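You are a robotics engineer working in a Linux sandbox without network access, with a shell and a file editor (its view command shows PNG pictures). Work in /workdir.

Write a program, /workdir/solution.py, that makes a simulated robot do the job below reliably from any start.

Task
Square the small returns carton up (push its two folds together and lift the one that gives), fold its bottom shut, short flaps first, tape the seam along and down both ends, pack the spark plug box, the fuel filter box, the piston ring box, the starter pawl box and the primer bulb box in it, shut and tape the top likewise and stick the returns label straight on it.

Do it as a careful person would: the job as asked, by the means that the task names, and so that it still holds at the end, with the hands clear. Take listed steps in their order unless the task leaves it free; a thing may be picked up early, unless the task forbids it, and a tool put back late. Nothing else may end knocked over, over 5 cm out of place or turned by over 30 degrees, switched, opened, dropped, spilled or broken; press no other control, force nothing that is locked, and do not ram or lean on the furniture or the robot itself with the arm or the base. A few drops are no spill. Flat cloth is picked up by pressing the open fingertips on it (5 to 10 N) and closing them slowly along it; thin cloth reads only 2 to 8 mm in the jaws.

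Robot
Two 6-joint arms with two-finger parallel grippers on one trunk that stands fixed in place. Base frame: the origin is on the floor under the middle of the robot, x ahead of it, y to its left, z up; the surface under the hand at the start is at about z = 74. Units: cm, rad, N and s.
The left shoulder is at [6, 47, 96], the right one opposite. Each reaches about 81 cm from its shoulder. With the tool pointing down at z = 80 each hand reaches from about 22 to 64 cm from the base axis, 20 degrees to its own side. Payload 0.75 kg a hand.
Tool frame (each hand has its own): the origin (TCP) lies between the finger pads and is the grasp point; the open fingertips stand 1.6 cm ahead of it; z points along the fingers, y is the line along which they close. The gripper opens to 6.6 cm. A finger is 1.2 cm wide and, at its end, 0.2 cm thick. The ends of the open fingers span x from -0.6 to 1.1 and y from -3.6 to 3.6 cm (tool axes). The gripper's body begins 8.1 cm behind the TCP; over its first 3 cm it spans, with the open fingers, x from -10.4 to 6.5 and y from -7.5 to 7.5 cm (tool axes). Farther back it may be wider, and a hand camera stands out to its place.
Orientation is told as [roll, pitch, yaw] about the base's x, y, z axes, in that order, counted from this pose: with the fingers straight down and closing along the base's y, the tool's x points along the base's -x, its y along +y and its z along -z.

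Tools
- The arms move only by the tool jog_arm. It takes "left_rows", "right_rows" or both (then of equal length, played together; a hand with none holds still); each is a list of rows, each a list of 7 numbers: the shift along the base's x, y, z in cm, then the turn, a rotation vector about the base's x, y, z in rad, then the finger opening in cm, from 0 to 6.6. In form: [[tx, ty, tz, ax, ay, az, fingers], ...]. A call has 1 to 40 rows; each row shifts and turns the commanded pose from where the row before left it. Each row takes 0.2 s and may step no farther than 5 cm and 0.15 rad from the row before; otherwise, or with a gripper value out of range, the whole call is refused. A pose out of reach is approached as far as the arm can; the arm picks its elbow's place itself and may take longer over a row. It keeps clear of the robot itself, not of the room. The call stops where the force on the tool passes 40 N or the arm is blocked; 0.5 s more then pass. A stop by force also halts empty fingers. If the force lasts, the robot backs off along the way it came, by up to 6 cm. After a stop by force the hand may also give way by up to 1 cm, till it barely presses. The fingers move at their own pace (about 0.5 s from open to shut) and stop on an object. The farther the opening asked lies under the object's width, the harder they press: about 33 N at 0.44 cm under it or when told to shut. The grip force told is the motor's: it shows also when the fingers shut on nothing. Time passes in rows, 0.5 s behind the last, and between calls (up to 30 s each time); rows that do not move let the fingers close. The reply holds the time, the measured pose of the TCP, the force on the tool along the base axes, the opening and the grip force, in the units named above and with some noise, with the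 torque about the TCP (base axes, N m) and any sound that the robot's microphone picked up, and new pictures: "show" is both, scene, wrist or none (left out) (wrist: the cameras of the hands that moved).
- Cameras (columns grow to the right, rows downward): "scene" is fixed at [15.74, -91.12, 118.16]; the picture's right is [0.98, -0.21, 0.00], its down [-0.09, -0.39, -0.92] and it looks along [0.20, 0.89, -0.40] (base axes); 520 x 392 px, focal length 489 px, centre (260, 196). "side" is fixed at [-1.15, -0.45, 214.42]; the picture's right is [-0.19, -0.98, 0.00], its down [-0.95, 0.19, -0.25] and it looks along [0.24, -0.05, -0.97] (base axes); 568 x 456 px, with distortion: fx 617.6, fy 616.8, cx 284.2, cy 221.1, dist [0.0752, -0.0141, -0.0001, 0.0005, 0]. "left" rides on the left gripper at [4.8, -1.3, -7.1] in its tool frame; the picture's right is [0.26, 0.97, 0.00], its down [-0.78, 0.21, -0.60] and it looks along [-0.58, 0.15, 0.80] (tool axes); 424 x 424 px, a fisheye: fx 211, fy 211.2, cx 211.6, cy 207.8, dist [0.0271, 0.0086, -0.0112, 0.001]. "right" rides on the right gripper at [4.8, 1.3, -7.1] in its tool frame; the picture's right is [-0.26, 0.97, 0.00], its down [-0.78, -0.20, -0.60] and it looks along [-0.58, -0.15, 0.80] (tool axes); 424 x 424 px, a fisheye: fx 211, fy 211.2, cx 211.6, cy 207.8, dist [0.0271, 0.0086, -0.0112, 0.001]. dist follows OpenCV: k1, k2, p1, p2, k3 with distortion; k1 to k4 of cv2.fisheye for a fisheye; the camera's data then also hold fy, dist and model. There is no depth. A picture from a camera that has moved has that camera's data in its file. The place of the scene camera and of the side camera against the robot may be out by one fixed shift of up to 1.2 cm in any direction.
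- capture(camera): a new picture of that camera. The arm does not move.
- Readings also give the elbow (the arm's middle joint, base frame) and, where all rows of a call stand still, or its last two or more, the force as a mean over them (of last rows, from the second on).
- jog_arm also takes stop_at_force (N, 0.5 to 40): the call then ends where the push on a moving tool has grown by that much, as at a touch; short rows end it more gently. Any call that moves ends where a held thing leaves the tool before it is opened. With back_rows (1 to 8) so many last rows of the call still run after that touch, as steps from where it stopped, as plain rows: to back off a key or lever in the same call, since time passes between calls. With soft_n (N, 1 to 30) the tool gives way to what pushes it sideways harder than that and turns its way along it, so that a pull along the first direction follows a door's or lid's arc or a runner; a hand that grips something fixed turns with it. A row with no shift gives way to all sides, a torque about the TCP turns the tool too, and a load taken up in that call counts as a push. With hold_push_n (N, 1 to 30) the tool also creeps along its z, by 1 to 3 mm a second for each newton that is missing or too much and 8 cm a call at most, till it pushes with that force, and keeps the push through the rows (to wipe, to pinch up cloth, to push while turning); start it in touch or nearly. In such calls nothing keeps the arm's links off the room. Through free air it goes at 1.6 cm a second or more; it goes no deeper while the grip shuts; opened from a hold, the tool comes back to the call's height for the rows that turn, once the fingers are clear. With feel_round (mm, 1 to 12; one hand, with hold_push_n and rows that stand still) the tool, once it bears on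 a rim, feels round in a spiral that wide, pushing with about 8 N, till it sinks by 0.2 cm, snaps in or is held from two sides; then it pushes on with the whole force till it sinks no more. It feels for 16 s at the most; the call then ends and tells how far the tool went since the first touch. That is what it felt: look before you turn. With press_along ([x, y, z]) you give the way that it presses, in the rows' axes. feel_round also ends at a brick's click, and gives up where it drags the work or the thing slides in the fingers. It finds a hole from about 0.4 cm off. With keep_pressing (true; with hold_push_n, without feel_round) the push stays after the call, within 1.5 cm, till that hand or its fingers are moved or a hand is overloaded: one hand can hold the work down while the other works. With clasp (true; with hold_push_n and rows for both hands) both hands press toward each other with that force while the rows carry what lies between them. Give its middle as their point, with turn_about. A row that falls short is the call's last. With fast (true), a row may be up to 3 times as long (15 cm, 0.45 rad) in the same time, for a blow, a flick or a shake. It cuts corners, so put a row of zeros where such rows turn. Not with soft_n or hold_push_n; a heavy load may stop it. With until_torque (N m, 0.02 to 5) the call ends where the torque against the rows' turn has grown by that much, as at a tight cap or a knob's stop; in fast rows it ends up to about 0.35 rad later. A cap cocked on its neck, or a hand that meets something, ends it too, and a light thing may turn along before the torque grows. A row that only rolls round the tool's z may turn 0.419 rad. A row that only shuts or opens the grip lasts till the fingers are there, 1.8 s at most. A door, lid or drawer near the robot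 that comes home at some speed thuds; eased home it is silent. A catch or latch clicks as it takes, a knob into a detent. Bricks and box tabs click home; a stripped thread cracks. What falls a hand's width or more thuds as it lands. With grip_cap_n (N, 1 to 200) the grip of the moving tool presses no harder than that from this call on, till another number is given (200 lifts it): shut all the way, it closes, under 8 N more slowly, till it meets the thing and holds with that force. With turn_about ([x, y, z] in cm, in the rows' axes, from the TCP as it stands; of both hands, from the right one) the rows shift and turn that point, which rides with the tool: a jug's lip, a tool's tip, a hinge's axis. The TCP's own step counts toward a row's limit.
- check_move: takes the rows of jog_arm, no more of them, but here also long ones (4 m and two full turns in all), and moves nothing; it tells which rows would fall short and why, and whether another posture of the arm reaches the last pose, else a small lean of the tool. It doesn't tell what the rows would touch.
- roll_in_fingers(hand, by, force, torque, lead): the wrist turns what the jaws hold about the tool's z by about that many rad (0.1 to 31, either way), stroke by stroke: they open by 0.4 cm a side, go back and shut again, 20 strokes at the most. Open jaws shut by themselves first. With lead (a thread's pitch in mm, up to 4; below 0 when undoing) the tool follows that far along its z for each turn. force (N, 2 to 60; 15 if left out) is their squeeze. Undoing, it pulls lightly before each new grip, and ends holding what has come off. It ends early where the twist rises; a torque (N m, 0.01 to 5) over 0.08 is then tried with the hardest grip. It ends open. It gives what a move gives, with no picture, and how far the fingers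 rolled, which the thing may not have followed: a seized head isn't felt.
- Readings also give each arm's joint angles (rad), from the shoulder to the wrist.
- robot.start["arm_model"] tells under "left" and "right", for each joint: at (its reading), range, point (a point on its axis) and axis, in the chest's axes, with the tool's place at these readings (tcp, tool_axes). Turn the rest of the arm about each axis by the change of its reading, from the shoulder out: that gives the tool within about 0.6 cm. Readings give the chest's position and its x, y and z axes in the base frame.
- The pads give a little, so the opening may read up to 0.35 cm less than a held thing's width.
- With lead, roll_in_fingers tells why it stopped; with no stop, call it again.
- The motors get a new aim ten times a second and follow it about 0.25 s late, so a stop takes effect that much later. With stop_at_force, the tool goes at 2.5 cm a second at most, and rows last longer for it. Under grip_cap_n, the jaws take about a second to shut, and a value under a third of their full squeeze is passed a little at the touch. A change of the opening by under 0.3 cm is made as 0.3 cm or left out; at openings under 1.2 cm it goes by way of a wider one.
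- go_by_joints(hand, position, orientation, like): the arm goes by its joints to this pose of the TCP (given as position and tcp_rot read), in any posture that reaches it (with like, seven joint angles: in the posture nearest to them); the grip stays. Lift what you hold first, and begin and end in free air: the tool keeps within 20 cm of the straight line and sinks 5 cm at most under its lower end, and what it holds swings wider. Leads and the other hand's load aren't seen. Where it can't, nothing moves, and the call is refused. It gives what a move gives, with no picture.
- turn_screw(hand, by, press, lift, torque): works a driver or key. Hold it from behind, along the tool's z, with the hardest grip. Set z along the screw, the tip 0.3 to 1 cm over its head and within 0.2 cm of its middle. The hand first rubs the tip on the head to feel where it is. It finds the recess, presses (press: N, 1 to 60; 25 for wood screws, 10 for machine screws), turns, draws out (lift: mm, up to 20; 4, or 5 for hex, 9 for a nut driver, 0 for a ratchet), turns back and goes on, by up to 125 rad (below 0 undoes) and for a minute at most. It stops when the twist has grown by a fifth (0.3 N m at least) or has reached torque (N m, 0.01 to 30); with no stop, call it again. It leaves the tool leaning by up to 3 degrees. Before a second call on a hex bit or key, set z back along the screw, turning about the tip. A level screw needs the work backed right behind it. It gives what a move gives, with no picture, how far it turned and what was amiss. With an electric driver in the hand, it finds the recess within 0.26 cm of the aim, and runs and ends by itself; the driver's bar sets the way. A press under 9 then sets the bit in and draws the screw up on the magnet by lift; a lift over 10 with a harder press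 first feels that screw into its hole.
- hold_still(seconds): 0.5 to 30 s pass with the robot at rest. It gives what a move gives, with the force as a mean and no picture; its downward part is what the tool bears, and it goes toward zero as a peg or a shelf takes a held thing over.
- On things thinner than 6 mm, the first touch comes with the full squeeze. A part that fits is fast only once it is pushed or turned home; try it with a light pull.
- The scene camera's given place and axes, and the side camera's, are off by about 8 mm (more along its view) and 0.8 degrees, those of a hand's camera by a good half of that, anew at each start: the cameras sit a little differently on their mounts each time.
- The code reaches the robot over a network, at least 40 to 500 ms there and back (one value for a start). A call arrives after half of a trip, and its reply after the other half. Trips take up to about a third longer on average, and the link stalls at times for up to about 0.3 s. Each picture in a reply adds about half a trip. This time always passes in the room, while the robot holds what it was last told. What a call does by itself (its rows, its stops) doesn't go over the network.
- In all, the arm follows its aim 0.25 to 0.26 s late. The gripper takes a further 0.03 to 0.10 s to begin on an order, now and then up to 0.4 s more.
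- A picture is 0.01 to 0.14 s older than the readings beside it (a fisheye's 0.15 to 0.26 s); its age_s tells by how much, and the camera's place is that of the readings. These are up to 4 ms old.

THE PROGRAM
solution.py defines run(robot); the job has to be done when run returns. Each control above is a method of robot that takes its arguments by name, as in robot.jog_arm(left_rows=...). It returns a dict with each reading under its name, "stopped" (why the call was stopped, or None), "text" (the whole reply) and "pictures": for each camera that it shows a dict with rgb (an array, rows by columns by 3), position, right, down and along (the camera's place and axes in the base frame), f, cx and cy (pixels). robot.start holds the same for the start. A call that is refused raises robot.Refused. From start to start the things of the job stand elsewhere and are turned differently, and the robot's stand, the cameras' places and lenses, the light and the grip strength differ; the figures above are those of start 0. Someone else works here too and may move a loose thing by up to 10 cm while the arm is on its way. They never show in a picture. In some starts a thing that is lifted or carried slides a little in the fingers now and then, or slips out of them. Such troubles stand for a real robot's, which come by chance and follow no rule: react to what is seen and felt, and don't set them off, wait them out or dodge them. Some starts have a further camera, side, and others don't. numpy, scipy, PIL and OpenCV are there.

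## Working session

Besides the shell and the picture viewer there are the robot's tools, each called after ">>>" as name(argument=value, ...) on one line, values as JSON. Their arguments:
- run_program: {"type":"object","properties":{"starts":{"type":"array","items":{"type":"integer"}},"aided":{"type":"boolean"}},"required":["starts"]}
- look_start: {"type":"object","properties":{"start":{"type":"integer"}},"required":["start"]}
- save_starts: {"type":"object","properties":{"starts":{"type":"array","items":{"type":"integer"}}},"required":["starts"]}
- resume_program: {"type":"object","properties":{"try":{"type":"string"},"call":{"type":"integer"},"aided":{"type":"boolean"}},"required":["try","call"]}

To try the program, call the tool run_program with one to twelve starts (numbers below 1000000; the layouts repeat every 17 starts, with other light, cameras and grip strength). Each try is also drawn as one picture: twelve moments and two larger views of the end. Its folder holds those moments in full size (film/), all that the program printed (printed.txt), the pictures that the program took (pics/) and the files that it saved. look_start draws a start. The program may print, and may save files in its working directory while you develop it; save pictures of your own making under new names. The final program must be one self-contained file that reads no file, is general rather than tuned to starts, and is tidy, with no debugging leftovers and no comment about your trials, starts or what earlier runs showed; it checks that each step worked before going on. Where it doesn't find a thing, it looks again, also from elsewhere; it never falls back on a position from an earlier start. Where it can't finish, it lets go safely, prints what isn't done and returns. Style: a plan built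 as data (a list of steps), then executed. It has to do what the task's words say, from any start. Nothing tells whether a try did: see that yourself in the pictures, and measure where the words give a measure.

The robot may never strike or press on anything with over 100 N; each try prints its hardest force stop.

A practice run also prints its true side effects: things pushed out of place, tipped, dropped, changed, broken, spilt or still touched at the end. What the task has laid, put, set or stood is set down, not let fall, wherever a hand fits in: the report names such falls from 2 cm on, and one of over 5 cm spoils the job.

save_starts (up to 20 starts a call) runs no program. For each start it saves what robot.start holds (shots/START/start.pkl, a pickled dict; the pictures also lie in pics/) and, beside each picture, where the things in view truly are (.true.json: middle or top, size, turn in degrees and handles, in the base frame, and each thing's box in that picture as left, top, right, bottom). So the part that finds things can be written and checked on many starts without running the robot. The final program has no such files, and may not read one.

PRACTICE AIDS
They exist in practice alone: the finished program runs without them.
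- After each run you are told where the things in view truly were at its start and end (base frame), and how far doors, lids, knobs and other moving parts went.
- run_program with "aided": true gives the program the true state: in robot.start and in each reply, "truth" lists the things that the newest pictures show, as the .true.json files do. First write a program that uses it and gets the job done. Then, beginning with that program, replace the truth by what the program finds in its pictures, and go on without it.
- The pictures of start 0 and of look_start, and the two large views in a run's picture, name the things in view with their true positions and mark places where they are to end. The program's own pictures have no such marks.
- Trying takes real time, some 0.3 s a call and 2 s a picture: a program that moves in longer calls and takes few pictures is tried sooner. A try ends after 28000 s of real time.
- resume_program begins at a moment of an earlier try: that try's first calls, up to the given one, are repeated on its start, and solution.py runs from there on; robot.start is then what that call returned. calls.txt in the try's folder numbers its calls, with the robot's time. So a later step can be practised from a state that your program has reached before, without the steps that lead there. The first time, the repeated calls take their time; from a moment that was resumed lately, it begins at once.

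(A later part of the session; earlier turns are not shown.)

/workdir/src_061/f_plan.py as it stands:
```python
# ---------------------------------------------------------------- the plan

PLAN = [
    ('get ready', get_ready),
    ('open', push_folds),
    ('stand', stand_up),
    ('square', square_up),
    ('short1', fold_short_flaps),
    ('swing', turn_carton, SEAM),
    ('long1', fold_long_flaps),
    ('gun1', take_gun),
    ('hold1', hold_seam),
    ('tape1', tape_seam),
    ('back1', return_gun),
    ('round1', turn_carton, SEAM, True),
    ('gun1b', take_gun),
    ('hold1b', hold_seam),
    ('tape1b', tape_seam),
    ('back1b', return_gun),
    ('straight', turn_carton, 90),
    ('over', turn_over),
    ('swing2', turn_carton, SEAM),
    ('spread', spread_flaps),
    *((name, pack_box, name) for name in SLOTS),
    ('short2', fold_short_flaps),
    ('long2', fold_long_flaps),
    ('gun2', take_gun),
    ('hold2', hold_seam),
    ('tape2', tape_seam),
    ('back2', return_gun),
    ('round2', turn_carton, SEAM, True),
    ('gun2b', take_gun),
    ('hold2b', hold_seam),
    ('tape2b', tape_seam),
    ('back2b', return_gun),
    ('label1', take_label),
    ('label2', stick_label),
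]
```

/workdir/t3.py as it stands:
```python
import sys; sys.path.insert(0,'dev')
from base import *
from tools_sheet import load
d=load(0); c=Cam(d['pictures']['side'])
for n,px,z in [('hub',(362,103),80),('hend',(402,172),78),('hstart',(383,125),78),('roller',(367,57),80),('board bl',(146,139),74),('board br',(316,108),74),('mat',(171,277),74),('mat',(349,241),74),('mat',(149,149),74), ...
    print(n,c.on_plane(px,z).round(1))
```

```bash
cd /workdir && sed -n 441,900p src/e_steps.py
```

```text
    G = between((rim, rot(G[:, 0], job.gun_tilt) @ G), (rim, gun_axes(heading(165), 40)), share)[1]
    return holding(job, vec(rim[0], rim[1], TABLE + ROLLER_RADIUS * norm(G[:2, 2])) + GUN_HALF * G[:, 2], G)


def gun_aloft(job, place):
    p, G = lying(place, TABLE + GUN_HALF)
    nose = p + G @ ROLLER
    return holding(job, vec(min(nose[0] - 8, 58), nose[1] + 2, 84), gun_axes(heading(150), 5))


def show_gun(job):
    """Holds the gun over the seam's far end, and measures how it lies in the hand."""
    job.hands.settle(right=Roller(job).pose(-SEAM_END - 5, 6, -15), step=2.5, turn=0.08, tolerance=0.3)
    job.held = job.eyes.held_gun(job.held, job.carton.panels())


def check_grip(job):
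    p, R = job.held
    along, _, outward = ROLLER - R.T @ p - GUN_GRASP
    if abs(along) > 2.2 or outward > 1.9 or norm(rotvec(R @ GUN_HELD[1].T)) > 0.16:
        raise Failed('the tape gun has slid in the fingers')


def take_gun(job):
    """Takes the gun by its handle, with the wrist bent back as the taping needs it, and rears it up on its nose."""
    H = job.hands

    def grasp():
        job.held = GUN_HELD
        for job.gun_tilt in range(25):
            at, R = rearing(job, job.eyes.places['tape gun'], 0)
            if all(-2.98 < inverse('right', at - back * R[:, 2], R, bent=True)[0][3] - H['right'].offset[3] < 0 for back in (0, 6, 14)):
                return at, R
        raise Failed('the tape gun lies out of reach')

    def approach():
        at, R = grasp()
        return (at - 14 * R[:, 2], R, OPEN), (at - 6 * R[:, 2], R, 4.2)

    if not any(job.reach_for('tape gun', 'right', True, approach) for _ in range(4)):
        raise Failed('the tape gun does not lie still')
    at, R = grasp()
    H.settle(right=(at - 0.6 * R[:, 2], R), step=1.5)
    H.move(right=(at,), wait=1)
    job.take('tape gun', 'right', GUN_WIDTH)
    H['right'].load = GUN_MASS / 2, job.held[0] * 0.45
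    H.move(right=[rearing(job, job.taken.place, share) for share in np.linspace(0.1, 1, 10)], step=1.5, turn=0.06, wait=1)


def lift_gun(job):
    job.hands['right'].load = GUN_MASS, job.held[0] * 0.45
    job.hands.move(right=gun_aloft(job, job.taken.place), step=2, turn=0.06)
    show_gun(job)
    check_grip(job)


def return_gun(job):
    """Stands the gun on its nose and lowers it to where it lay."""
    H, home = job.hands, job.gun_home
    show_gun(job)
    H.settle(right=gun_aloft(job, home), step=2.5, turn=0.08, tolerance=0.3)
    p, R = rearing(job, home, 1)
    H.move(right=(p + 2 * EZ, R), step=2, turn=0.06)
    H.move(right=(p, R), step=0.6)
    H['right'].load = GUN_MASS / 2, job.held[0] * 0.45
    H.move(right=[rearing(job, home, share) for share in np.linspace(0.9, 0, 10)], step=1.5, turn=0.06, wait=1)
    job.release(5.0, home)
    H.move(right=(H['right'].aim[0] - 14 * H['right'].aim[1][:, 2],), wait=1)
    job.eyes.still_there('tape gun', 'right')
    job.park('right')


def gun_way(job, goal):
    """The poses through which the fallen gun is best slid to a goal: to where there is room to turn it, round, and on."""
    start, others, ways = job.eyes.places['fallen gun'], job.obstacles(['fallen gun'])[1:], []
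    outline = np.vstack([part.corners()[::3] for part in gun_parts(np.zeros(3), np.eye(3)).values()])
    least, roll = wrap(goal[2] - start[2]), start[5] + wrap(goal[5] - start[5])
    vias = [start[:2]] + [goal[:2] + (x, y) for x in (-6, 0, 6, 12) for y in (-14, -7, 0)]
    for turn, via in itertools.product((least, least - math.copysign(360, least)), vias):
        keys = [start] + [at_rest(place, roll) for place in ((*via, start[2]), (*via, start[2] + turn), (*goal[:2], start[2] + turn))]
        way = [fallen(x) for a, b in zip(keys, keys[1:]) for x in np.linspace(a, b, math.ceil(norm((b - a) / (2, 2, 10, 1, 5, 5))), False)] + [fallen(goal)]
        gaps = np.min([solid.distance(np.array([p + outline @ G.T for p, G in way])).min(1) for solid in others], axis=0)
        ways.append(((gaps - np.minimum(2, gaps[0] + 0.4 * np.arange(len(way)))).min() - 0.02 * len(way), way))
    return max(ways, key=lambda pair: pair[0])[1]


def gun_grip(job, poses, on_edge):
    """How the hand best takes the fallen gun from above to lead it through these poses: by its handle, or by its roll where it stands on edge.
    Tells how many of them it gets through, the hand's pose in the gun's axes and the bend of its wrist."""
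    arm, (p, G), others, options = job.hands['right'], poses[0], job.obstacles(['fallen gun'])[1:], []
    closing = G[:, 2 if on_edge else 1]
    down = unit(closing * closing[2] - EZ)
    places = [p + G @ (ROLL - 0.25 * EZ) - 3.4 * down] if on_edge else [p + G @ (HANDLE + u * EX) + 1.2 * down for u in (2.7, -0.5, -4)]
    for at, lean, skew, side, bent in itertools.product(places, (0, -20, 20, -40, 40, -55, 55), (0, -12, 12, -24, 24), (-1, 1), (False, True)):
        R = rot(np.cross(closing, down), skew) @ tool(rot(closing, lean) @ down, y=side * closing)
        inside, qs = (G.T @ (at - p), G.T @ R), []
        for pose in [(at - 8 * R[:, 2], R)] + [(a + A @ inside[0], A @ inside[1]) for a, A in poses]:
            q, margin = arm.joints_for(*pose, qs[-1] if qs else None, bent and not qs)
            if min(margin, arm.ease(q)) < 0.03 or qs and np.abs(q - qs[-1]).max() > 0.7:
                break
            qs.append(q)
        count = np.argmin(np.r_[clearance('right', qs, hand_points(5)[::2], others) > 0.3, False]) - 1 if qs else 0
        if count > 2:
            options.append((count - abs(lean) / 40 - abs(skew) / 3 - norm(at - p) / 8 - bent / 2, count, inside, bent))
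    if not options:
        raise Failed('the fallen gun lies out of reach')
    return max(options, key=lambda option: option[0])[1:]


def shift_gun(job, home):
    """Slides the fallen gun toward its own place and, unless it lies right side up, rolls it on there by a quarter turn."""
    H, quarters = job.hands, round(job.eyes.places['fallen gun'][5] / 90) % 4
    on_edge = quarters % 2
    goal, along = at_rest(home + (0, 7 * on_edge, 0), 90 * quarters), heading(home[2])
    (p, G), rim = fallen(goal), vec(*goal[:2], TABLE) + np.cross(along, EZ) * (2.7 if on_edge else ROLL_RADIUS)
    rolling = [(rim + rot(along, angle) @ (p - rim), rot(along, angle) @ G) for angle in np.linspace(0, 60 if on_edge else 80, 9) if quarters]

    def hand_at(pose, back=0):
        return pose[0] + pose[1] @ (inside[0] - back * inside[1][:, 2]), pose[1] @ inside[1]

    count, inside, bent = gun_grip(job, gun_way(job, goal) + rolling, on_edge)
    if not job.reach_for('fallen gun', 'right', bent, lambda: [(*hand_at(fallen(job.eyes.places['fallen gun']), 8), OPEN)]):
        return
    way = gun_way(job, goal)
    way, rolling = way[:count], rolling * int(count > len(way) + 6)
    H.settle(right=(*hand_at(way[0], 3.5), OPEN if on_edge else 5), step=1.5)
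    H.move(right=hand_at(way[0]), step=1.0, wait=1)
    job.take('fallen gun', 'right', 5.15 if on_edge else GUN_WIDTH)
    H.move(right=[hand_at(pose) for pose in [(p + 1.2 * on_edge * EZ, G) for p, G in way] + way[-1:] + rolling], step=1.2, turn=0.07, wait=1)
    job.release(OPEN)
    p, R = H['right'].aim
    H.move(right=[(p - 5 * R[:, 2],), within_reach('right', p - 5 * R[:, 2] + 10 * EZ, tool(R[:, 2] - 0.6 * EZ, y=R[:, 1]))], step=2)


def recover_gun(job):
    """Finds the gun after it has left the hand, and brings it back to its place, right side up."""
    eyes, offset = job.eyes, lambda turn: (rot(EZ, turn) @ ROLL) * vec(1, 1, 0)
    home = job.gun_home + offset(job.gun_home[2])
    for _ in range(9):
        eyes.find('fallen gun', eyes.survey(FAR_SURVEY, ['right']))
        x = eyes.places['fallen gun']
        if norm((x[:2] - home[:2]) / 4) < 1 and np.abs(wrap((x - at_rest(home, 0))[2:]) / (15, 1, 6, 8)).max() < 1:
            eyes.places['tape gun'] = eyes.places.pop('fallen gun')[:3] - offset(x[2])
            return
        shift_gun(job, home)
    raise Failed('the tape gun cannot be brought back to its place')


def hold_seam(job):
    """The left fingertips press both long flaps shut, toward the seam's near end."""
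    H, c = job.hands, job.carton
    R = tool(leaning(-c.seam, 35), x=c.seam)
    at = c.top + 8.3 * c.seam + 0.25 * EZ
    H.swing(left=(at + 9 * EZ, R, OPEN))
    H.settle(left=(at + 6.5 * EZ,))
    H.move(left=(at - 2.2 * EZ,), step=0.8, wait=1)


class Roller:
    """Steers the gun's roller in the seam's plane: s along the seam from its middle, h above the carton's top."""

    def __init__(self, job):
        self.job, self.hands, self.top, self.seam, self.across = job, job.hands, job.carton.top, job.carton.seam, job.carton.across
        self.snug = job.hands['right'].opening
        self.aside = 0.0

    def pose(self, s, h, lean):
        return holding(self.job, self.top + s * self.seam + h * EZ + self.aside * self.across, gun_axes(self.seam, lean))

    def where(self):
        p, R = self.hands['right'].pose
        d = p + R @ self.job.held[0] - self.top
        return vec(d @ self.seam, d[2], d @ self.across)

    def go(self, *points, step=0.5):
        self.hands.move(right=[self.pose(*point) for point in points], step=step, turn=0.05, wait=1)
        if abs(self.hands['right'].opening - self.snug) > 0.25:
            raise Failed('the tape gun has twisted in the fingers')
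        return self.where()

    def steer(self, *points):
        """A move in touch, after which the aim is shifted against the roller's drift from the seam."""
        s, h, off = self.go(*points)
        self.aside = np.clip(self.aside - 0.7 * off, -2, 2)
        return vec(s, h)

    def press(self, face, way, lean, bends, slide=vec(0, 0)):
        """Presses the roller on a face, with the arm giving way by more and more cm, until the tape is heard to stick; tells the aim that does it."""
        aim, bend, depth = face, 0, 0
        self.hands.heard('rip')
        for k, wanted in enumerate(bends):
            depth += wanted - bend
            aim = face + depth * way + k * slide
            bend = (aim - self.steer((*aim, lean))) @ way
            if self.hands.heard('rip') or self.hands['right'].opening > self.snug + 0.04:
                break
        return aim


def roll_tape(job):
    """Rolls the tape up the far end and along the seam to beyond its middle, and cuts it off."""
    H, roller = job.hands, Roller(job)
    end, r = SEAM_END, ROLLER_RADIUS
    H.move(right=roller.pose(-end - 6, 0, -40), step=2, turn=0.06)
    H.settle(right=roller.pose(-end - 4, -3.6, -57), step=1.5, turn=0.06, tolerance=0.3)
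    roller.aside = -0.5
    for h in (-4.4, -2.4, -0.5):
        roller.go((-end - r - 0.8, h + 0.6, -57))
        s, h = roller.press(vec(-end - r, h), vec(1, 0), -57, (1.1, 1.4, 1.7, 2.0), vec(0, -0.1))
        roller.go((-end - r - 0.8, h, -57))
    roller.aside = -0.5
    roller.go((-end - r - 0.5, 2, -50), (-end + 0.6, 2.4, -8))
    job.held = job.eyes.held_gun(job.held, job.carton.panels())
    check_grip(job)
    roller.go((-end + 0.6, 2.2, -8))
    s, h = roller.press(vec(-end + 0.6, r), vec(0, -1), -8, (1.4, 1.8, 2.2))
    h -= 0.9
    for s in (-8, -4, 2.2):
        roller.steer((s, h, -7))
    H.move(right=[roller.pose(2.2, 4, -6), roller.pose(-9, 6, -8)], step=1.0, turn=0.06)
    H.shift(left=5 * EZ, step=1.0)
    job.park('left')
    job.carton.flaps.update({(wall, job.carton.up): 90 for wall in WALLS})


def taped_halves(job):
    """Looks at the seam from both its ends: which spots of its far half and of its near half are taped."""
    c = job.look()
    shut, sprung = (folded(folded(c, ('front', c.up), angle), ('back', c.up), angle) for angle in (90, 50))
    if job.eyes.rather(sprung, shut):
        job.carton = sprung
        return [False], [False]
    job.carton, z = shut, leaning(heading(100), 45)
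    job.hands.swing(right=(*within_reach('right', c.top - LONG / 2 * c.seam - 20 * z, tool(z, x=-EZ)), OPEN))
    views = job.eyes.views()
    return job.eyes.taped(views, c, -1), job.eyes.taped(views, c, 1)


def tape_seam(job):
    """Tapes the seam from its far end, turns the carton half round and does so again, till no spot is seen bare."""
    if 'tape gun' not in job.eyes.places:
        recover_gun(job)
    turn_carton(job, SEAM)
    for attempt in range(7):
        far, near = (all(spots[:8 if attempt > 3 else 9]) for spots in taped_halves(job))
        if far and near:
            return
        if far:
            turn_carton(job, SEAM, half_round=True)
        take_gun(job)
        hold_seam(job)
        lift_gun(job)
        roll_tape(job)
        return_gun(job)
    raise Failed('the tape does not stick all along the seam')


# ---------------------------------------------------------------- packing

# For each box: its place along the seam, and across it from the carton's middle.
SLOTS = {'spark plug box': (1.9, -2.6), 'fuel filter box': (-3.5, -3.2), 'piston ring box': (-5.4, 4.2), 'starter pawl box': (5.2, 3.8),
         'primer bulb box': (-0.1, 4.9)}


def on_box(job, name, turn, tilt, roll):
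    """The hand's pose on a box. The fingers lean along the box, turned so far, so that the cameras will clear the carton."""
    size = BOXES[name]
    p, axes = lying(job.eyes.places[name] + turn * EZ, TABLE + size[2])
    way, depth = axes[:, 0], min(1.6, size[2] - 0.6 - 3 * abs(sind(roll)))
    return p - depth * EZ + way * max(0, 4.2 - abs(SLOTS[name][1])) * 0.7, rot(way, roll) @ tool(leaning(way, tilt), x=-way)


def best_grasp(job, name):
    """How a box is best taken: the turn, tilt and roll of the hand, the bend of its wrist and its opening."""
    hand, size = hand_for(job.eyes.places[name]), BOXES[name]
    others, options = job.obstacles([name])[1:], []
    for side, skew, tilt, roll, bent in itertools.product(range(0, 360, 90 if size[0] < 1.1 * size[1] else 180), (0, -9, 9), (24, 18, 30), (0, -8, 8), (False, True)):
        at, R = on_box(job, name, side + skew, tilt, roll)
        qs, margins = zip(*(job.hands[hand].joints_for(at + up, R, bent=bent) for up in (0, 4 * EZ, 9 * EZ, -11 * R[:, 2])))
        ease = min(*margins, *map(job.hands[hand].ease, qs), 1.3 - np.abs(np.diff(qs, axis=0)).max(), 0.12)
        for spare in (2.0, 1.3) * int(ease > -0.1):
            wide = min(OPEN, size[0 if side % 180 else 1] + spare)
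            room = min(clearance(hand, qs, hand_points(wide), others).min(), 1.2)
            odd = abs(skew) / 25 + abs(tilt - 24) / 40 + abs(roll) / 20 + 0.3 * bent - spare / 4
            options.append((12 * ease + room + min(room, 0.4) - odd, (side + skew, tilt, roll), bent, wide))
    if not options:
        raise Failed('the %s lies out of reach' % name)
    return hand, *max(options)[1:]


def take_box(job, name):
    """Takes a box from the table and lifts it. Tells the hand's tilt on it and the box's middle in the hand."""
    H = job.hands

    def approach():
        at, R = on_box(job, name, *grasp)
        return (*within_reach(hand, at - 11 * R[:, 2], R), OPEN), (at + 3.5 * EZ, R, wide)

    for _ in range(4):
        hand, grasp, bent, wide = best_grasp(job, name)
        if job.reach_for(name, hand, bent, approach):
            break
    else:
        raise Failed('the %s does not lie still' % name)
    (at, R), box = on_box(job, name, *grasp), KINDS[name].shape(job.eyes.places[name])['box']
    H.move(**{hand: [(at + 2.6 * EZ, R), (at,)]}, step=1.2, wait=1)
    if H[hand].error[2] > 0.8:
        raise Failed('the fingers do not get down beside the %s' % name)
    H.settle(**{hand: ()})
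    job.take(name, hand, BOXES[name][0 if round(grasp[0] / 90) % 2 else 1])
    H[hand].cargo = (box.corners() - at) @ R
    H.move(**{hand: within_reach(hand, at + 9 * EZ, R)})
    return grasp[1], R.T @ (box.p - at)


def return_box(job):
    """Sets the box in the hand down where it was taken."""
    H, (_, hand, width, place, (at, R), bent) = job.hands, job.taken
    H.swing(**{hand: within_reach(hand, at + 9 * EZ, R)}, bent=bent)
    H.move(**{hand: (at + 0.2 * EZ, R)}, step=1.2, wait=1)
    job.release(width + 1.3, place)
    H.move(**{hand: within_reach(hand, at + 9 * EZ, R)})


def pack_box(job, name):
    """Takes a box and sets it down in its slot on the carton's floor."""
    if name not in job.eyes.places:
        return
    tilt, inside = take_box(job, name)
    H, c, hand, size, (s, t) = job.hands, job.carton, job.taken.hand, BOXES[name], SLOTS[name]
    far, slot = np.sign(t) * c.across, c.p + s * c.seam + t * c.across
    R = rot(c.across, 3.3 * s) @ tool(leaning(far, tilt), x=-far)
    at = vec(*slot[:2], FLOOR + size[2] / 2 + abs(sind(3.3 * s)) * size[1] / 2 + 0.3) - R @ inside
    way_out = [within_reach(hand, at + 3.5 * EZ - back * R[:, 2], R) for back in (1, 9, 18)]
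    H.swing(**{hand: way_out[2]})
    H.settle(**{hand: way_out[1]})
    H.move(**{hand: [way_out[0], (at, R)]}, step=1.2, wait=1)
    if not job.holds() or H[hand].error[2] > 1.2:
        raise Failed("the %s does not get down to the carton's floor" % name)
    job.release(job.taken.width + 0.9)
    H.move(**{hand: way_out}, step=2, wait=1)
    seen = job.eyes.packed(hand, c, name, vec(*slot[:2], azimuth(c.across)))
    if not seen and job.eyes.spot(name, job.eyes.survey(SURVEY)):
        raise Failed('the %s lies outside the carton' % name)
    job.park()
    job.look()


# ---------------------------------------------------------------- the label

def take_label(job):
    """Pinches the end of the label that stands out from the feeder, and peels it off upward."""
    H = job.hands

    def pinch():
        p, axes = lying(job.eyes.places['label'], FEEDER_TOP)
        way = axes[:, 0]
        return p - LABEL[0] / 2 * way, way, tool(leaning(way, 65), x=np.cross(way, EZ))

    def approach():
        end, _, R = pinch()
        return [(end - 7 * R[:, 2] + 3 * EZ, R, OPEN)]

    if not any(job.reach_for('label', 'left', True, approach) for _ in range(4)):
        raise Failed('the label does not lie still')
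    end, way, R = pinch()
    H.settle(left=(end - 2 * way, R, 2.5))
    H.settle(left=(end + PINCH * way,), step=1.0, tolerance=0.1)
    job.take('label', 'left', 0)
    H.move(left=(end + PINCH * way + 5 * EZ,), step=0.7, wait=1)
    H.move(left=(end + PINCH * way + 12 * EZ,), step=1.0, wait=1)
    H['left'].cargo = np.array([R.T @ ((LABEL[0] - PINCH) * way - 6 * EZ) + side * LABEL[1] / 2 * EX for side in (-1, 1)])
    place = job.eyes.label(job.taken.place, FEEDER_TOP, 'left')
    if place is not None:
        job.release(OPEN, place)
        raise Failed('the label stays on its feeder')


def label_place(c):
    """The label's middle, on the near half of the top, and the way to its free end."""
    return c.top - 3.4 * c.across, -c.seam


def dab(job, s):
    """The right fingertips press on the label, so far from its middle toward its free end."""
    H, (middle, way) = job.hands, label_place(job.carton)
    p, R = middle + s * way + 0.25 * EZ, tool(leaning(-way, 25), x=way)
    H.settle(right=(p + 1.8 * EZ, R, 4.5), tolerance=0.3)
    H.move(right=(p - 0.8 * EZ,), step=0.6, wait=1)


def lay_label(job):
    """Lays the label lengthwise on the top, and lets go of it while the right hand holds its free end down."""
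    H, c = job.hands, job.look()
    middle, way = label_place(c)
    at, R = middle - (LABEL[0] / 2 - PINCH) * way, tool(leaning(way, 80), x=np.cross(way, EZ))
    H.swing(left=(at + 9 * EZ + way, R), bent=True)
    H.swing(right=(middle + 8 * EZ + 9 * way - 4 * c.across, tool(leaning(heading(75), 30), x=-EZ), OPEN))
    H.settle(left=(at + 5.8 * EZ + way, R))
    aside, turn = job.eyes.held_label(way)
    at, R = at - aside * np.cross(EZ, way), rot(EZ, -turn) @ R
    H.settle(left=(at + 5.8 * EZ + way, R))
    H.move(left=[(at + 4.3 * EZ + way,), (at + 3 * EZ + 0.5 * way,), (at + 1.8 * EZ + 0.2 * way,)], step=0.5, wait=1)
    dab(job, 4.3)
    H.shift(right=2.3 * EZ)
    dab(job, 2)
    H.move(left=(at + 2.6 * EZ + 0.2 * way,), step=0.5)
    job.release(1.6)
    H.move(left=(at + 2.6 * EZ - 4 * way,), step=0.4, wait=1)
    H.shift(left=6 * EZ - 2 * way)
    job.park('left')


def press_label(job):
    """Presses the rest of the label down, and looks whether it lies straight on the top."""
    H, c = job.hands, job.carton
    for s in (0.2, -1.6, -3.3, -4.9):
        H.shift(right=2.3 * EZ)
        dab(job, s)
    H.shift(right=7 * EZ)
    job.park('right')
    middle, way = label_place(job.look())
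    x = job.eyes.label(vec(*middle[:2], azimuth(way)), c.top[2] + 0.1)
    if x is None or abs(wrap(x[2] - azimuth(way))) > 8:
        raise Failed('the label does not lie straight on the top')
```

```bash
cd /workdir && cat src/f_plan.py dev/aid.py dev/drop.py dev/t2.py
```

```text
# ---------------------------------------------------------------- the plan

# Each step: what it does, how often it may be tried, its function and that function's arguments.
PLAN = [
    ('find the things', 2, get_ready),
    ('push the flat carton open', 2, push_folds),
    ('stand it bottom up', 1, stand_up),
    ('square it up', 3, square_up),
    ('fold the short bottom flaps', 3, fold_short_flaps),
    ('turn it for the taping', 3, turn_carton, SEAM),
    ('fold the long bottom flaps', 3, fold_long_flaps),
    ('tape the bottom seam', 5, tape_seam),
    ('turn the carton over', 3, turn_over),
    ('turn it for the packing', 3, turn_carton, SEAM),
    ('spread the long top flaps', 3, spread_flaps),
    *(('pack the ' + name, 5, pack_box, name) for name in SLOTS),
    ('fold the short top flaps', 3, fold_short_flaps),
    ('fold the long top flaps', 3, fold_long_flaps),
    ('tape the top seam', 5, tape_seam),
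    ('turn it for the label', 3, turn_carton, SEAM),
    ('peel the label off', 4, take_label),
    ('lay the label on the top', 2, lay_label),
    ('press the label down', 1, press_label),
]


def stand_back(job):
    """After a mishap: draws both hands back, puts down the gun or a box that one of them holds, and parks them."""
    H = job.hands
    if job.taken and (job.taken.name == 'fallen gun' or not job.holds()):
        job.release(job.taken.width + 1.3, None if 'gun' in job.taken.name else job.taken.place)
    H.move(step=1.5, **{hand: within_reach(hand, H[hand].aim[0] - 3 * H[hand].aim[1][:, 2] + 5 * EZ, H[hand].aim[1]) for hand in HANDS})
    if job.taken and job.taken.name == 'tape gun':
        job.park('left')
        return_gun(job)
    elif job.taken and job.taken.name in BOXES:
        return_box(job)
    job.park(*('right',) if job.taken else HANDS)


def let_go(job):
    """Leaves the work with both hands empty and clear of it."""
    for _ in range(3):
        try:
            stand_back(job)
            if job.taken:
                at, R = job.taken.pose
                job.hands.swing(left=(at + 8 * EZ, R), bent=True)
                job.hands.move(left=(at + 2 * EZ,), step=1.0)
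                job.release(2.5, job.taken.place)
                stand_back(job)
            return
        except Failed as trouble:
            print('While letting go: %s.' % trouble)


def execute(job, what, tries, step, *arguments):
    """Does a step, and after a mishap stands back, looks and does it again. Tells whether it is done."""
    for attempt in range(tries):
        try:
            if attempt:
                stand_back(job)
                if job.carton and not job.taken:
                    job.look()
            step(job, *arguments)
            return True
        except Failed as trouble:
            print('Trying to %s: %s.' % (what, trouble))
    return False


def run(robot):
    job = Job(robot)
    for k, step in enumerate(PLAN):
        if not execute(job, *step):
            let_go(job)
            print('Not done: %s.' % '; '.join(what for what, *_ in PLAN[k:]))
            return
    print('The carton is packed, taped and labelled.')


import pickle, glob, os, time, traceback
np.set_printoptions(precision=1, suppress=True, linewidth=250)
MOCK = False; NOTE_LENGTH = globals().get('NOTE_LENGTH', 450)
class Log:
    calls = 0; step = ''; views = {}; looks = []; notes = []; last_views = []; near = {}; file = None; truth = {}
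def log(*a):
    if MOCK:
        if Log.loud: print(*a)
        return
    if Log.file is None: Log.file = open('log.txt', 'w')
    print(*a, file=Log.file, flush=True)
def note(*a):
    t = ' '.join(map(str, a)); Log.notes.append(t); log('  *', t)
def names(r): return {t['name'].replace('small returns ', ''): t for t in r.get('truth') or []}
_call = Hands.call
def call(self, name, **a):
    Log.calls += 1
    try: r = _call(self, name, **a)
    except Failed as e: note('REFUSED', name, str(e)[:120]); raise
    Log.last = r if 'left_tcp_rot' in r else {**Log.last, **r}; Log.truth = names(r)
    if name in ('jog_arm', 'go_by_joints', 'hold_still'):
        s = []
        for h in HANDS:
            if h + '_rows' in a or a.get('hand') == h:
                A = self[h]; (p, R), (q, S) = A.aim, A.pose
                s.append('%s%s e%s r%.0f F%s o%.2f' % (h[0], q, q - p, math.degrees(norm(rotvec(S @ R.T))), np.round(A.force).astype(int), A.opening))
        extra = [l for l in r['text'].split('\n') if not l.startswith(('time', 'left_', 'right_', 'chest', 'left joints', 'right joints', 'truth', 'stops so far', 'stopped in'))]
        log('#%d t%.0f' % (Log.calls, r['time']), name[:3], ' '.join(s), r['stopped'] or '', ' | '.join(extra)[:200])
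        odd = [l for l in extra if l and (not l.startswith('heard') or set(re.findall('[a-z]+', l)) - {'heard', 'rip', 'snap', 'thud'})]
        if r['stopped'] or odd: note('#%d' % Log.calls, (r['stopped'] or '')[:60], ' | '.join(odd)[:80])
    return r
Hands.call = call
_solve = Hands.solve
def solve(self, hand, pose, near):
    q, m = inverse(hand, *pose, near)
    if m < 0 or np.abs(q - near).max() > 0.7: log('WARN', hand, pose[0], 'margin %.2f' % m, near, q)
    return _solve(self, hand, pose, near)
Hands.solve = solve
_swing = Hands.swing
def swing(self, *a, **k):
    Log.rooms = []; t = time.process_time(); r = _swing(self, *a, **k)
    if len(Log.rooms) > 1: log('   detour', len(Log.rooms), '%.1f -> %.1f' % (Log.rooms[0], max(Log.rooms)), '%.1fs' % (time.process_time() - t))
    if max(Log.rooms) < -0.5: note('tight swing %.1f' % max(Log.rooms))
    return r
_room = Hands.room
def room(self, *a):
    Log.rooms.append(_room(self, *a)); return Log.rooms[-1]
Hands.room = room
Hands.swing = swing

def views(self, *hands):
    out, Log.last_views = [], []
    for h in hands or HANDS:
        if MOCK: continue
        H = self.hands; pic = H.call('capture', camera=h)['pictures'][h]; out.append(View(H[h], H[HANDS[h == 'left']], pic))
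        Log.views[Log.calls] = dict(step=Log.step, hand=h, picture={k: v for k, v in pic.items() if k != 'rgb'}, arms={k: pack(H[k]) for k in HANDS}, truth=Log.truth, mat=self.mat,
                                    carton=pack(Log.job.carton), held=Log.job.held, sum=int(pic['rgb'].sum()))
        Log.last_views.append(Log.calls); log('#%d view %s' % (Log.calls, h))
    return out
Eyes.views = views
def seen():
    T = {}
    for n in Log.last_views: T.update(Log.views[n]['truth'])
    return T
def true_carton(c, T):
    c = copy.deepcopy(c); seam0 = azimuth(c.seam)
    if len([n for n in T if n.startswith('carton') and 'leaflet' not in n]) < 4: return None
    for w in ('left', 'right', 'back'):
        t = T.get('carton %s wall' % w)
        if t and c.angle > 30:
            if (np.array(t['centre']) - c.p) @ c.wall(w)[1] < 0: c = c.facing(seam0 + 180)
            break
    ang = [t['now'] if 'back' not in n else 180 - t['now'] for n, t in T.items() if n.endswith(' wall')]
    if ang: c.angle = float(np.mean(ang))
    for w in WALLS:
        for e, en in ((-1, 'bottom'), (1, 'top')):
            t = T.get('carton %s %s flap' % (w, en))
            if t: c.flaps[w, e] = t['now']
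    p0, R0 = c.p, c.R
    def res(x):
        c.p, c.R = p0 + x[:3], turned(x[3:]) @ R0; r = list(x * 1e-3); P = c.panels()
        for w in WALLS:
            t = T.get('carton %s wall' % w)
            if t: r += list(P[w].p - t['centre'])
            for e, en in ((-1, 'bottom'), (1, 'top')):
                t = T.get('carton %s %s flap' % (w, en))
                if t: r += list(c.flap(w, e)[0] - t['pivot']) + list(P[w, e].p - t['centre'])
        return r
    r = least_squares(res, np.zeros(6)); res(r.x)
    return c.facing(seam0)
def tell(c): return '%s az%.1f a%.1f tilt%.0f %s' % (c.p, azimuth(c.R[:, 0]), c.angle, math.degrees(math.acos(min(1, abs(c.R[2, 2])))), ' '.join('%s%s%d' % (w[0], 'bt'[e > 0], a) for (w, e), a in c.flaps.items() if abs(a) > 2))
_find_carton = find_carton
def find_carton(views, c, flaps, *a, **k):
    if MOCK: return c, 0.5
    r, s = _find_carton(views, c, flaps, *a, **k); t = true_carton(r, seen())
    Log.looks.append(dict(kind='carton', step=Log.step, views=Log.last_views, guess=pack(c), flaps=flaps, found=pack(r), support=s, true=pack(t)))
    log('   SEEN', tell(r), 'support %.2f' % s, '\n   TRUE', t and tell(t), '\n   GUESS', tell(c))
    if t:
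        e = (r.p - t.p - Log.shift)[:2]; dy = wrap(azimuth(r.seam) - azimuth(t.seam)); df = max([r.flaps[f] - t.flaps[f] for f in flaps], key=abs, default=0)
        if flaps or abs(t.angle - 90) > 4: Log.notes.append(('a%.0f' % t.angle) * (abs(t.angle - 90) > 4) + ''.join('/%.0f' % t.flaps[f] for f in flaps))
        if norm(e) > 0.5 or abs(dy) > 2.5 or abs(r.angle - t.angle) > 4 or abs(df) > 4: note('MISSEEN', e, 'yaw%.0f ang%.0f flap%.0f s%.2f' % (dy, r.angle - t.angle, df, s))
    return r, s
def true_gun(T, prior):
    t = T.get('red tape gun')
    if not t or 'handles' not in t: return None
    c = np.array(t['centre'], float); h = np.array(t['handles'][0], float)
    def res(x):
        G = turned(x) @ prior
        return [*((c + G @ vec(-9.34, -1.70, 0) - h) / 0.05), (math.degrees(math.acos(np.clip(G[2, 2], -1, 1))) - t.get('tilt', 0)) / 0.3,
                wrap(azimuth(G[:, 0]) - t['yaw']) / 0.3 * math.hypot(G[0, 0], G[1, 0]), *(x / 0.5)]
    return c + Log.shift, turned(least_squares(res, vec(0.01, 0.01, 0.01)).x) @ prior
_find_held_gun = find_held_gun
def find_held_gun(views, pose, held, around):
    if MOCK: return held, 0.5
    r, s = _find_held_gun(views, pose, held, around); q, S = pose; t = true_gun(seen(), S @ r[1])
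    t = t and (S.T @ (t[0] + t[1] @ ROLLER - q), S.T @ t[1])
    Log.looks.append(dict(kind='gun', step=Log.step, views=Log.last_views, guess=held, pose=pose, found=r, support=s, true=t, around=pack(Log.job.carton)))
    f = lambda h: h and '%s %s' % (h[0], np.degrees(rotvec(h[1] * vec(1, -1, -1))))
    log('   HELD', f(r), 'support %.2f' % s, 'true', f(t))
    if t and norm(t[0] - r[0]) > 0.5 or s < 0.33: note('GUN MISSEEN', t and r[0] - t[0], 's%.2f' % s)
    if norm(r[0] - held[0]) > 1.3: note('gun slid', r[0] - held[0])
    return (t if t and TRUE_GUN else r), s
Log.shift = np.zeros(3)
TRUE_NAME = {'tape gun': 'red tape gun', 'label': 'returns label'}
def thing_error(name, x, T):
    if name == 'flat carton':
        t = T.get('carton back wall'); return t and vec(*(flat_carton(x).panels()['back'].p - t['centre'] - Log.shift)[:2], wrap(x[2] - azimuth(-np.array(t['axis'])), 180))
    if name == 'fallen gun': t = true_rest(T); return None if t is None else gun_off(x, t)
    t = T.get(TRUE_NAME.get(name, name))
    return t and vec(*(x[:2] - t['centre'][:2] - Log.shift[:2]), wrap(x[2] - t['yaw'] - 90 * (name == 'label'), 90 if name[:2] in ('pi', 'pr') else 180))
_still = Eyes.still_there
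def still_there(self, name, *hands):
    if MOCK: return True
    old = self.places[name]; r = _still(self, name, *hands); e = thing_error(name, self.places[name], seen())
    Log.looks.append(dict(kind='thing', name=name, step=Log.step, views=Log.last_views, guess=old, found=self.places[name], places=dict(self.places)))
    log('   THING', name, old, '->', self.places[name], 'error', e)
    if e is not None and (norm(e[:2]) > 0.4 or abs(e[2]) > 3): note('THING MISSEEN', name, e)
    if not r: note('moved', name[:6], self.places[name] - old)
    return r
Eyes.still_there = still_there
_redness = Eyes.redness
def redness(self, *a):
    if MOCK: return 0.1, -0.5
    r = _redness(self, *a); log('   redness', r)
    if r[0] - r[1] < 0.4: note('red %.2f %.2f' % tuple(r))
    return r
Eyes.redness = redness
_refit = Kind.refit
def refit(self, *a):
    r = _refit(self, *a)
    if len(a) > 2: log('   refit support %.2f' % r[1])
    return r
Kind.refit = refit
def after_ready(job):
    T = {}
    for v in Log.views.values(): T.update(v['truth'])
    E = {n: thing_error(n, x, T) for n, x in job.eyes.places.items()}
    if E.get('tape gun') is not None: Log.shift = vec(*np.median([e[:2] for e in E.values() if e is not None], axis=0), 0)
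    log('   mat', job.eyes.mat, 'shift', Log.shift, job.eyes.places, E, {h: (np.degrees(job.hands[h].offset), job.hands[h].mount[3:], job.hands[h].foot) for h in HANDS})
    note('mat', job.eyes.mat[:2].round(), *['MIS %s %s' % (n, e - Log.shift) for n, e in E.items() if e is not None and (norm((e - Log.shift)[:2]) > 0.4 or abs(e[2]) > 3)])
_go = Roller.go
def go(self, *points, **k):
    m = _go(self, *points, **k); job = self.job
    if MOCK: return m
    line = '     cmd %s aside %.1f kin %s Mz %.2f' % (np.array(points[-1]), self.aside, np.round(m, 2).tolist(), job.hands['right'].pose[1][:, 2] @ Log.last['right_moment'])
    if TRACE:
        job.eyes.views('left'); T = seen(); t = true_gun(T, job.hands['right'].pose[1] @ job.held[1]); c = true_carton(job.carton, T)
        if t and c: d = t[0] + t[1] @ ROLLER - c.top - Log.shift; line += ' true %s carton moved %s %.1f' % (np.round([d @ c.seam, d[2], d @ c.across], 2).tolist(), c.p + Log.shift - job.carton.p, azimuth(c.seam) - azimuth(job.carton.seam))
    log(line)
    return m
Roller.go = go

def key(r): return '%08.2f_%s' % (r['time'], '_'.join('%.0f' % v for v in (*r['left_position'], *r['right_position'])))
def pack(v):
    if isinstance(v, Taken): return ('@T', *v)
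    if type(v).__name__ in globals() and type(v) is globals()[type(v).__name__] and hasattr(v, '__dict__'):
        return ('@', type(v).__name__, {k: pack(x) for k, x in v.__dict__.items() if k not in ('robot', 'obstacles')})
    if isinstance(v, dict): return {k: pack(x) for k, x in v.items()}
    if isinstance(v, list): return [pack(x) for x in v]
    return copy.deepcopy(v)
def unpack(v):
    if isinstance(v, tuple) and v and isinstance(v[0], str) and v[0] == '@T': return Taken(*v[1:])
    if isinstance(v, tuple) and len(v) == 3 and isinstance(v[0], str) and v[0] == '@':
        o = object.__new__(globals()[v[1]]); o.__dict__.update({k: unpack(x) for k, x in v[2].items()}); return o
    if isinstance(v, dict): return {k: unpack(x) for k, x in v.items()}
    if isinstance(v, list): return [unpack(x) for x in v]
    return v
def thaw(job, state):
    robot = job.hands.robot; fresh = {h: job.hands[h].__dict__ for h in HANDS}
    job.__dict__.update(unpack(state).__dict__); job.hands.robot = robot; job.hands.obstacles = job.obstacles; job.eyes.hands = job.hands
    for h, a in job.hands.arms.items():
        for k, v in fresh[h].items(): a.__dict__.setdefault(k, v)
        a.read(robot.start)
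SHORT_NAMES = 'ready open stand square short1 swing1 long1 tape1 over swing2 spread spark fuel piston starter primer short2 long2 tape2 swing3 label1 label2 label3'.split()
assert len(SHORT_NAMES) == len(PLAN)
def failed_init(self, *a):
    Exception.__init__(self, *a); log('   RAISED #%d' % Log.calls, a, ' < '.join('%s:%d' % (f.name, f.lineno) for f in traceback.extract_stack()[-2:-8:-1]))
Failed.__init__ = failed_init
def traced(cls, name, show=lambda r: r, loud=lambda r: False):
    old = getattr(cls, name)
    def new(*a, **k):
        t = time.process_time(); r = old(*a, **k); log('   %s ->' % name, show(r), '%.1fs' % (time.process_time() - t))
        if loud(r): note(name, show(r))
        return r
    setattr(cls, name, staticmethod(new) if name == 'taped' else new)
if 'mock' not in __import__('sys').argv[0]:
    traced(Eyes, 'rather'); traced(Eyes, 'held_label', np.array, lambda r: abs(r[0]) > 0.5 or abs(r[1]) > 3); traced(Eyes, 'label'); traced(Eyes, 'packed', loud=lambda r: not r); traced(Eyes, 'spot')
_halves = taped_halves
def taped_halves(job):
    r = _halves(job); f = lambda s: ''.join('.#'[bool(b)] for b in s); t = f(r[0][::-1]) + '|' + f(r[1]); log('-- halves', t, 'call', Log.calls)
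    if t != '.|.': Log.notes.append(t.replace('#' * 9, 'ok'))
    return r
def run(robot):
    Log.last = robot.start; done = -1; job = Job(robot)
    if robot.start['time'] > 0.5:
        fs = sorted(glob.glob('/workdir/state/*.pkl'), key=lambda f: (f.split('/')[-1][9:-4] != key(robot.start)[9:], abs(float(f.split('/')[-1][:8]) - robot.start['time']), -os.path.getmtime(f)))
        state, name, Log.calls, Log.shift = pickle.load(open(fs[0], 'rb'))
        print('resumed after', name, fs[0].split('/')[-1] == key(robot.start) + '.pkl')
        thaw(job, state); done = SHORT_NAMES.index({'spark plug box': 'spark'}.get(name, name))
    Log.hands = job.hands; Log.job = job; Log.sent0 = {h: job.hands[h].sent for h in HANDS}; out = []
    for name, step in list(zip(SHORT_NAMES, PLAN))[done + 1:]:
        Log.step, Log.notes = name, []
        try:
            if not execute(job, *step):
                out.append('\nGAVE UP %s #%d: %s' % (name, Log.calls, '; '.join(Log.notes)[-NOTE_LENGTH:])); let_go(job); break
        except Exception as e:
            log(traceback.format_exc()); out.append('\nCRASHED %s #%d: %r %s' % (name, Log.calls, e, '; '.join(Log.notes)[-NOTE_LENGTH:])); break
        if name == 'ready' and not MOCK: after_ready(job)
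        if MOCK: Log.notes += ['%s%.1f' % kv for kv in Log.near.items() if kv[1] < 1.5]; Log.near = {}
        else:
            job.hands.call('hold_still', seconds=0.5)
            pickle.dump((pack(job), name, Log.calls, Log.shift), open('/workdir/state/%s.pkl' % key(Log.last), 'wb'))
        log('== %s: call %d t%.0f' % (name, Log.calls, Log.last['time']))
        if Log.notes: out.append('%s[%s]' % (name[:7], '; '.join(Log.notes)[:NOTE_LENGTH]))
        if name == STOP: break
    print(' '.join(out), 'END %s #%d t%.0f' % (name, Log.calls, Log.last['time']))
    if not MOCK: pickle.dump((Log.views, Log.looks, Log.shift), open('views.pkl', 'wb'))
_best_grasp = best_grasp
def best_grasp(job, name):
    t = time.process_time(); r = _best_grasp(job, name); log('   grasp', r, '%.1fs' % (time.process_time() - t))
    if MOCK and (r[1][0] % 90 or r[1][1] != 24 or r[1][2] or r[2]): note(*r[1], 'B' * r[2])
    return r
def true_rest(T):
    t = T.get('red tape gun')
    if not t or 'handles' not in t: return None
    out = []; c = np.array(t['centre'], float)
    for roll in range(0, 360, 45):
        G = true_gun(T, fallen(at_rest((0, 0, t['yaw']), roll))[1])[1]; e = Rotation.from_matrix(G).as_euler('ZYX', degrees=True); m = c + Log.shift + G @ ROLL
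        out.append((norm(c + G @ vec(-9.34, -1.7, 0) - t['handles'][0]) + abs(math.degrees(math.acos(np.clip(G[2, 2], -1, 1))) - t['tilt']) / 10, roll, vec(m[0], m[1], e[0], m[2], -e[1], e[2])))
    return min(out)[2]
def gun_off(x, t): return vec(*(x - t)[:2], *wrap((x - t)[2:]))
_find = Eyes.find
def find(self, name, views=()):
    if name != 'fallen gun': return _find(self, name, views)
    ns = list(Log.views)[-3:]; T = {}; err = x = None
    for n in ns: T.update(Log.views[n]['truth'])
    t = true_rest(T); t0 = time.process_time()
    try:
        if TRUE_GUN and t is not None:
            if self.spot(name, views): x = self.places[name]
        else: _find(self, name, views); x = self.places[name]
    except Failed as e: err = e
    Log.looks.append(dict(kind='fallen', step=Log.step, views=ns, found=x, true=t, raw=T.get('red tape gun'), places=dict(self.places)))
    log('   FALLEN', x, 'true', t, '%.0fs' % (time.process_time() - t0), T.get('red tape gun'))
    ok = t is not None and x is not None and np.abs(gun_off(x, t) / (1.2, 1.2, 7, 1, 8, 12)).max() < 1
    Log.notes.append('unseen' if t is None else ','.join('%.0f' % v for v in t) + 'X' * (not ok))
    if TRUE_GUN and t is not None and not ok: self.places[name] = t; err = None
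    if err: raise err
Eyes.find = find
_gun_grip = gun_grip
def gun_grip(job, poses, edge):
    t = time.process_time(); r = _gun_grip(job, poses, edge); log('   grip', r[0], 'of', len(poses), r[1][0], r[1][1][:, 2], r[2], '%.1fs' % (time.process_time() - t)); return r
def drop_test(job):
    H, rng = job.hands, np.random.default_rng(int(abs(job.eyes.mat[0] * 1000)) % 1000 + SEED)
    for phase in list(rng.permutation(['rear', 'reared', 'aloft', 'show', 'wall', 'top', 'between']))[:DROPS]:
        take_gun(job); home = job.taken.place; roller = Roller(job); end = SEAM_END
        if phase in ('wall', 'top'): hold_seam(job)
        if phase == 'rear': H.move(right=[rearing(job, home, s) for s in np.linspace(1, rng.uniform(0.3, 0.8), 5)], step=1.5, turn=0.06)
        if phase in ('aloft', 'between', 'show', 'wall', 'top'):
            H['right'].load = GUN_MASS, job.held[0] * 0.45; H.move(right=gun_aloft(job, home), step=2, turn=0.06)
        if phase == 'between': H.move(right=between(H['right'].aim, roller.pose(-end - 5, 6, -15), 0.5), step=2.5, turn=0.08)
        if phase in ('show', 'wall', 'top'): H.move(right=roller.pose(-end - 5, 6, -15), step=2, turn=0.06)
        if phase == 'wall': H.move(right=roller.pose(-end - 4, -2, -50), step=2, turn=0.06)
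        if phase == 'top': H.move(right=roller.pose(rng.uniform(-10, 2), 3, -7), step=2, turn=0.06)
        log('-- DROP', phase, Log.calls); Log.notes.append('|| ' + phase)
        job.release(3.0); H.call('hold_still', seconds=1.5)
        for k in range(3):
            try:
                stand_back(job); recover_gun(job); job.park('right'); job.look(); turn_carton(job, SEAM); break
            except Failed as e: note('F', str(e)[:40])
        else: raise Failed('not recovered')
        log('-- RECOVERED', Log.calls)
PLAN[7] = ('drop', 1, drop_test)
SEED, DROPS = 0, 5
NOTE_LENGTH = 1200
exec(open('/workdir/dev/v9.py').read()); exec(open('/workdir/dev/tg.py').read())
import sys
def true_rest(t, shift):
    out = []; c = np.array(t['centre'], float)
    for roll in range(0, 360, 45):
        G = true_gun({'red tape gun':t}, fallen(at_rest((0, 0, t['yaw']), roll))[1], shift)[1]; e = Rotation.from_matrix(G).as_euler('ZYX', degrees=True); m = c + shift + G @ ROLL
        out.append((norm(c + G @ vec(-9.34, -1.7, 0) - t['handles'][0]) + abs(math.degrees(math.acos(np.clip(G[2, 2], -1, 1))) - t['tilt']) / 10, roll, vec(m[0], m[1], e[0], m[2], -e[1], e[2])))
    return min(out)[2]
np.set_printoptions(precision=1)
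for a in sys.argv[1:]:
  run,st,*ks=map(int,a.split(':'))
  r=Run(run,st); L=[l for l in r.looks if l['kind']=='fallen']
  for k,l in enumerate(L):
    if not l['raw'] or ks and k not in ks: continue
    vs=[r.view(n) for n in l['views'][:3]]; t=time.time(); T=true_rest(l['raw'],r.shift)
    skip=[s for n,x in l['places'].items() if 'gun' not in n for s in KINDS[n].shape(x).values()]
    K=KINDS['fallen gun']; x,s=K.find(vs,vec(14,-64),vec(82,64),skip)
    print(st,k,T.round(),'%.2f'%s,x is not None and vec(*(x-T)[:2],*wrap((x-T)[2:])),'true %.2f'%K.refit(vs,T,0.3)[1],'%.0fs'%(time.time()-t),flush=True)
```

```bash
cd /workdir && ls runs | tail -8 && cat dev/v9.py dev/tg.py dev/t3.py && cat runs/064_start34/printed.txt runs/065_start34/printed.txt
```

```text
063_start44
063_start46
063_start47
063_start48
063_start49
063_start50
064_start34
065_start34
# the last left views of each 059 run, cropped on the carton
exec(open('/workdir/dev/vload.py').read())
def unpack(v):
    if isinstance(v, tuple) and v and isinstance(v[0], str) and v[0] == "@T": return v
    if isinstance(v, tuple) and len(v) == 3 and isinstance(v[0], str) and v[0] == '@':
        o = object.__new__(globals()[v[1]]); o.__dict__.update({k: unpack(x) for k, x in v[2].items()}); return o
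    if isinstance(v, dict): return {k: unpack(x) for k, x in v.items()}
    if isinstance(v, list): return [unpack(x) for x in v]
    return v
class Run:
    def __init__(s, run, start):
        s.d = '/workdir/runs/%03d_start%d' % (run, start); V, s.looks, s.shift = pickle.load(open(s.d + '/views.pkl', 'rb')); s.V = V
        s.files = {}
        fs = sorted(glob.glob(s.d + '/pics/*_left.png') + glob.glob(s.d + '/pics/*_right.png'))
        sums = {int(cv2.imread(f).sum()): f for f in fs}
        for n, v in V.items(): s.files[n] = sums.get(v['sum'])
    def view(s, n):
        v = s.V[n]; arms = unpack(v['arms']); h = v['hand']
        return View(arms[h], arms[HANDS[h == 'left']], {**v['picture'], 'rgb': cv2.imread(s.files[n])[..., ::-1]})
    def of(s, step): return [n for n, v in s.V.items() if v['step'] == step]
def strip(v, c, part, k=9, half=5):
    """rectified picture of the top (part 0) or an end wall (+1 near / -1 far), seam running left-right"""
    t = np.arange(-half * k, half * k)[:, None, None] / k
    if part == 0: s = np.arange(-12 * k, 12 * k)[None, :, None] / k; P = c.top + s * c.seam + t * c.across
    else:
        h = np.arange(-1 * k, 8 * k)[None, :, None] / k; m, out, along, _ = [w for w in (c.wall('left'), c.wall('right')) if w[1] @ c.seam * part > 0][0]
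        P = m + out * BOARD + (RIM - h) * EZ + t * along * np.sign(along @ c.across)
    im = np.exp(sample(v.tone, v.project(P))) - 10
    im = im * (150 / np.median(im[..., 0]))
    return np.uint8(np.clip(im, 0, 255))[..., ::-1]
def carton_looks(r, step): return [l for l in r.looks if l['kind'] == 'carton' and l['step'] == step]
def true_gun(T, prior, shift):
    t = T.get('red tape gun')
    if not t or 'handles' not in t: return None
    c = np.array(t['centre'], float); h = np.array(t['handles'][0], float)
    def res(x):
        G = turned(x) @ prior
        return [*((c + G @ vec(-9.34, -1.70, 0) - h) / 0.05), (math.degrees(math.acos(np.clip(G[2, 2], -1, 1))) - t.get('tilt', 0)) / 0.3,
                wrap(azimuth(G[:, 0]) - t['yaw']) / 0.3 * math.hypot(G[0, 0], G[1, 0]), *(x / 0.5)]
    return c + shift, turned(least_squares(res, vec(0.01, 0.01, 0.01)).x) @ prior
GUN_HELD = (ROLLER - GUN_GRASP) * vec(1, -1, -1), np.diag([1.0, -1, -1])
def true_held(r, n):
    v = r.view(n); arm = v.arm if v.arm.hand == 'right' else v.other
    q, S = arm.pose; t = true_gun(r.V[n]['truth'], S @ GUN_HELD[1], r.shift)
    if not t: return None
    held = S.T @ (t[0] + t[1] @ ROLLER - q), S.T @ t[1]
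    return held, t[1].T @ (q - t[0]), np.degrees(rotvec(held[1] * vec(1, -1, -1)))
exec(open('/workdir/dev/v9.py').read())
import sys
ims=[]
for a in sys.argv[1:]:
    run,st,k=map(int,a.split(':')); r=Run(run,st); l=[l for l in r.looks if l['kind']=='fallen'][k]
    ims+=[overlay(r.view(n),l['true'] and gun_parts(*resting(*l['true'][1:])),scale=1,mask=False) for n in l['views'][:3]]
sheet(ims,3)
resumed after long1 True
Trying to drop: not recovered.

GAVE UP tape1 #220: || show; #145  heard: thud; over[ 64 -49 145]X; roll[ 54 -42  24]; F the jaws do not shut on the tape gun on ; roll[ 53 -42  25]; F the jaws do not shut on the tape gun on ; roll[ 53 -42  25]X; F the jaws do not shut on the tape gun on  END tape1 #222 t612
resumed after long1 True
Trying to drop: not recovered.

GAVE UP tape1 #242: || show; over[ 53 -27 132]?25X; F the overturned tape gun is not to be see; over[ 53 -27 132]?25X; F the overturned tape gun is not to be see; over[ 53 -27 132]?25X; F the overturned tape gun is not to be see END tape1 #244 t642
```

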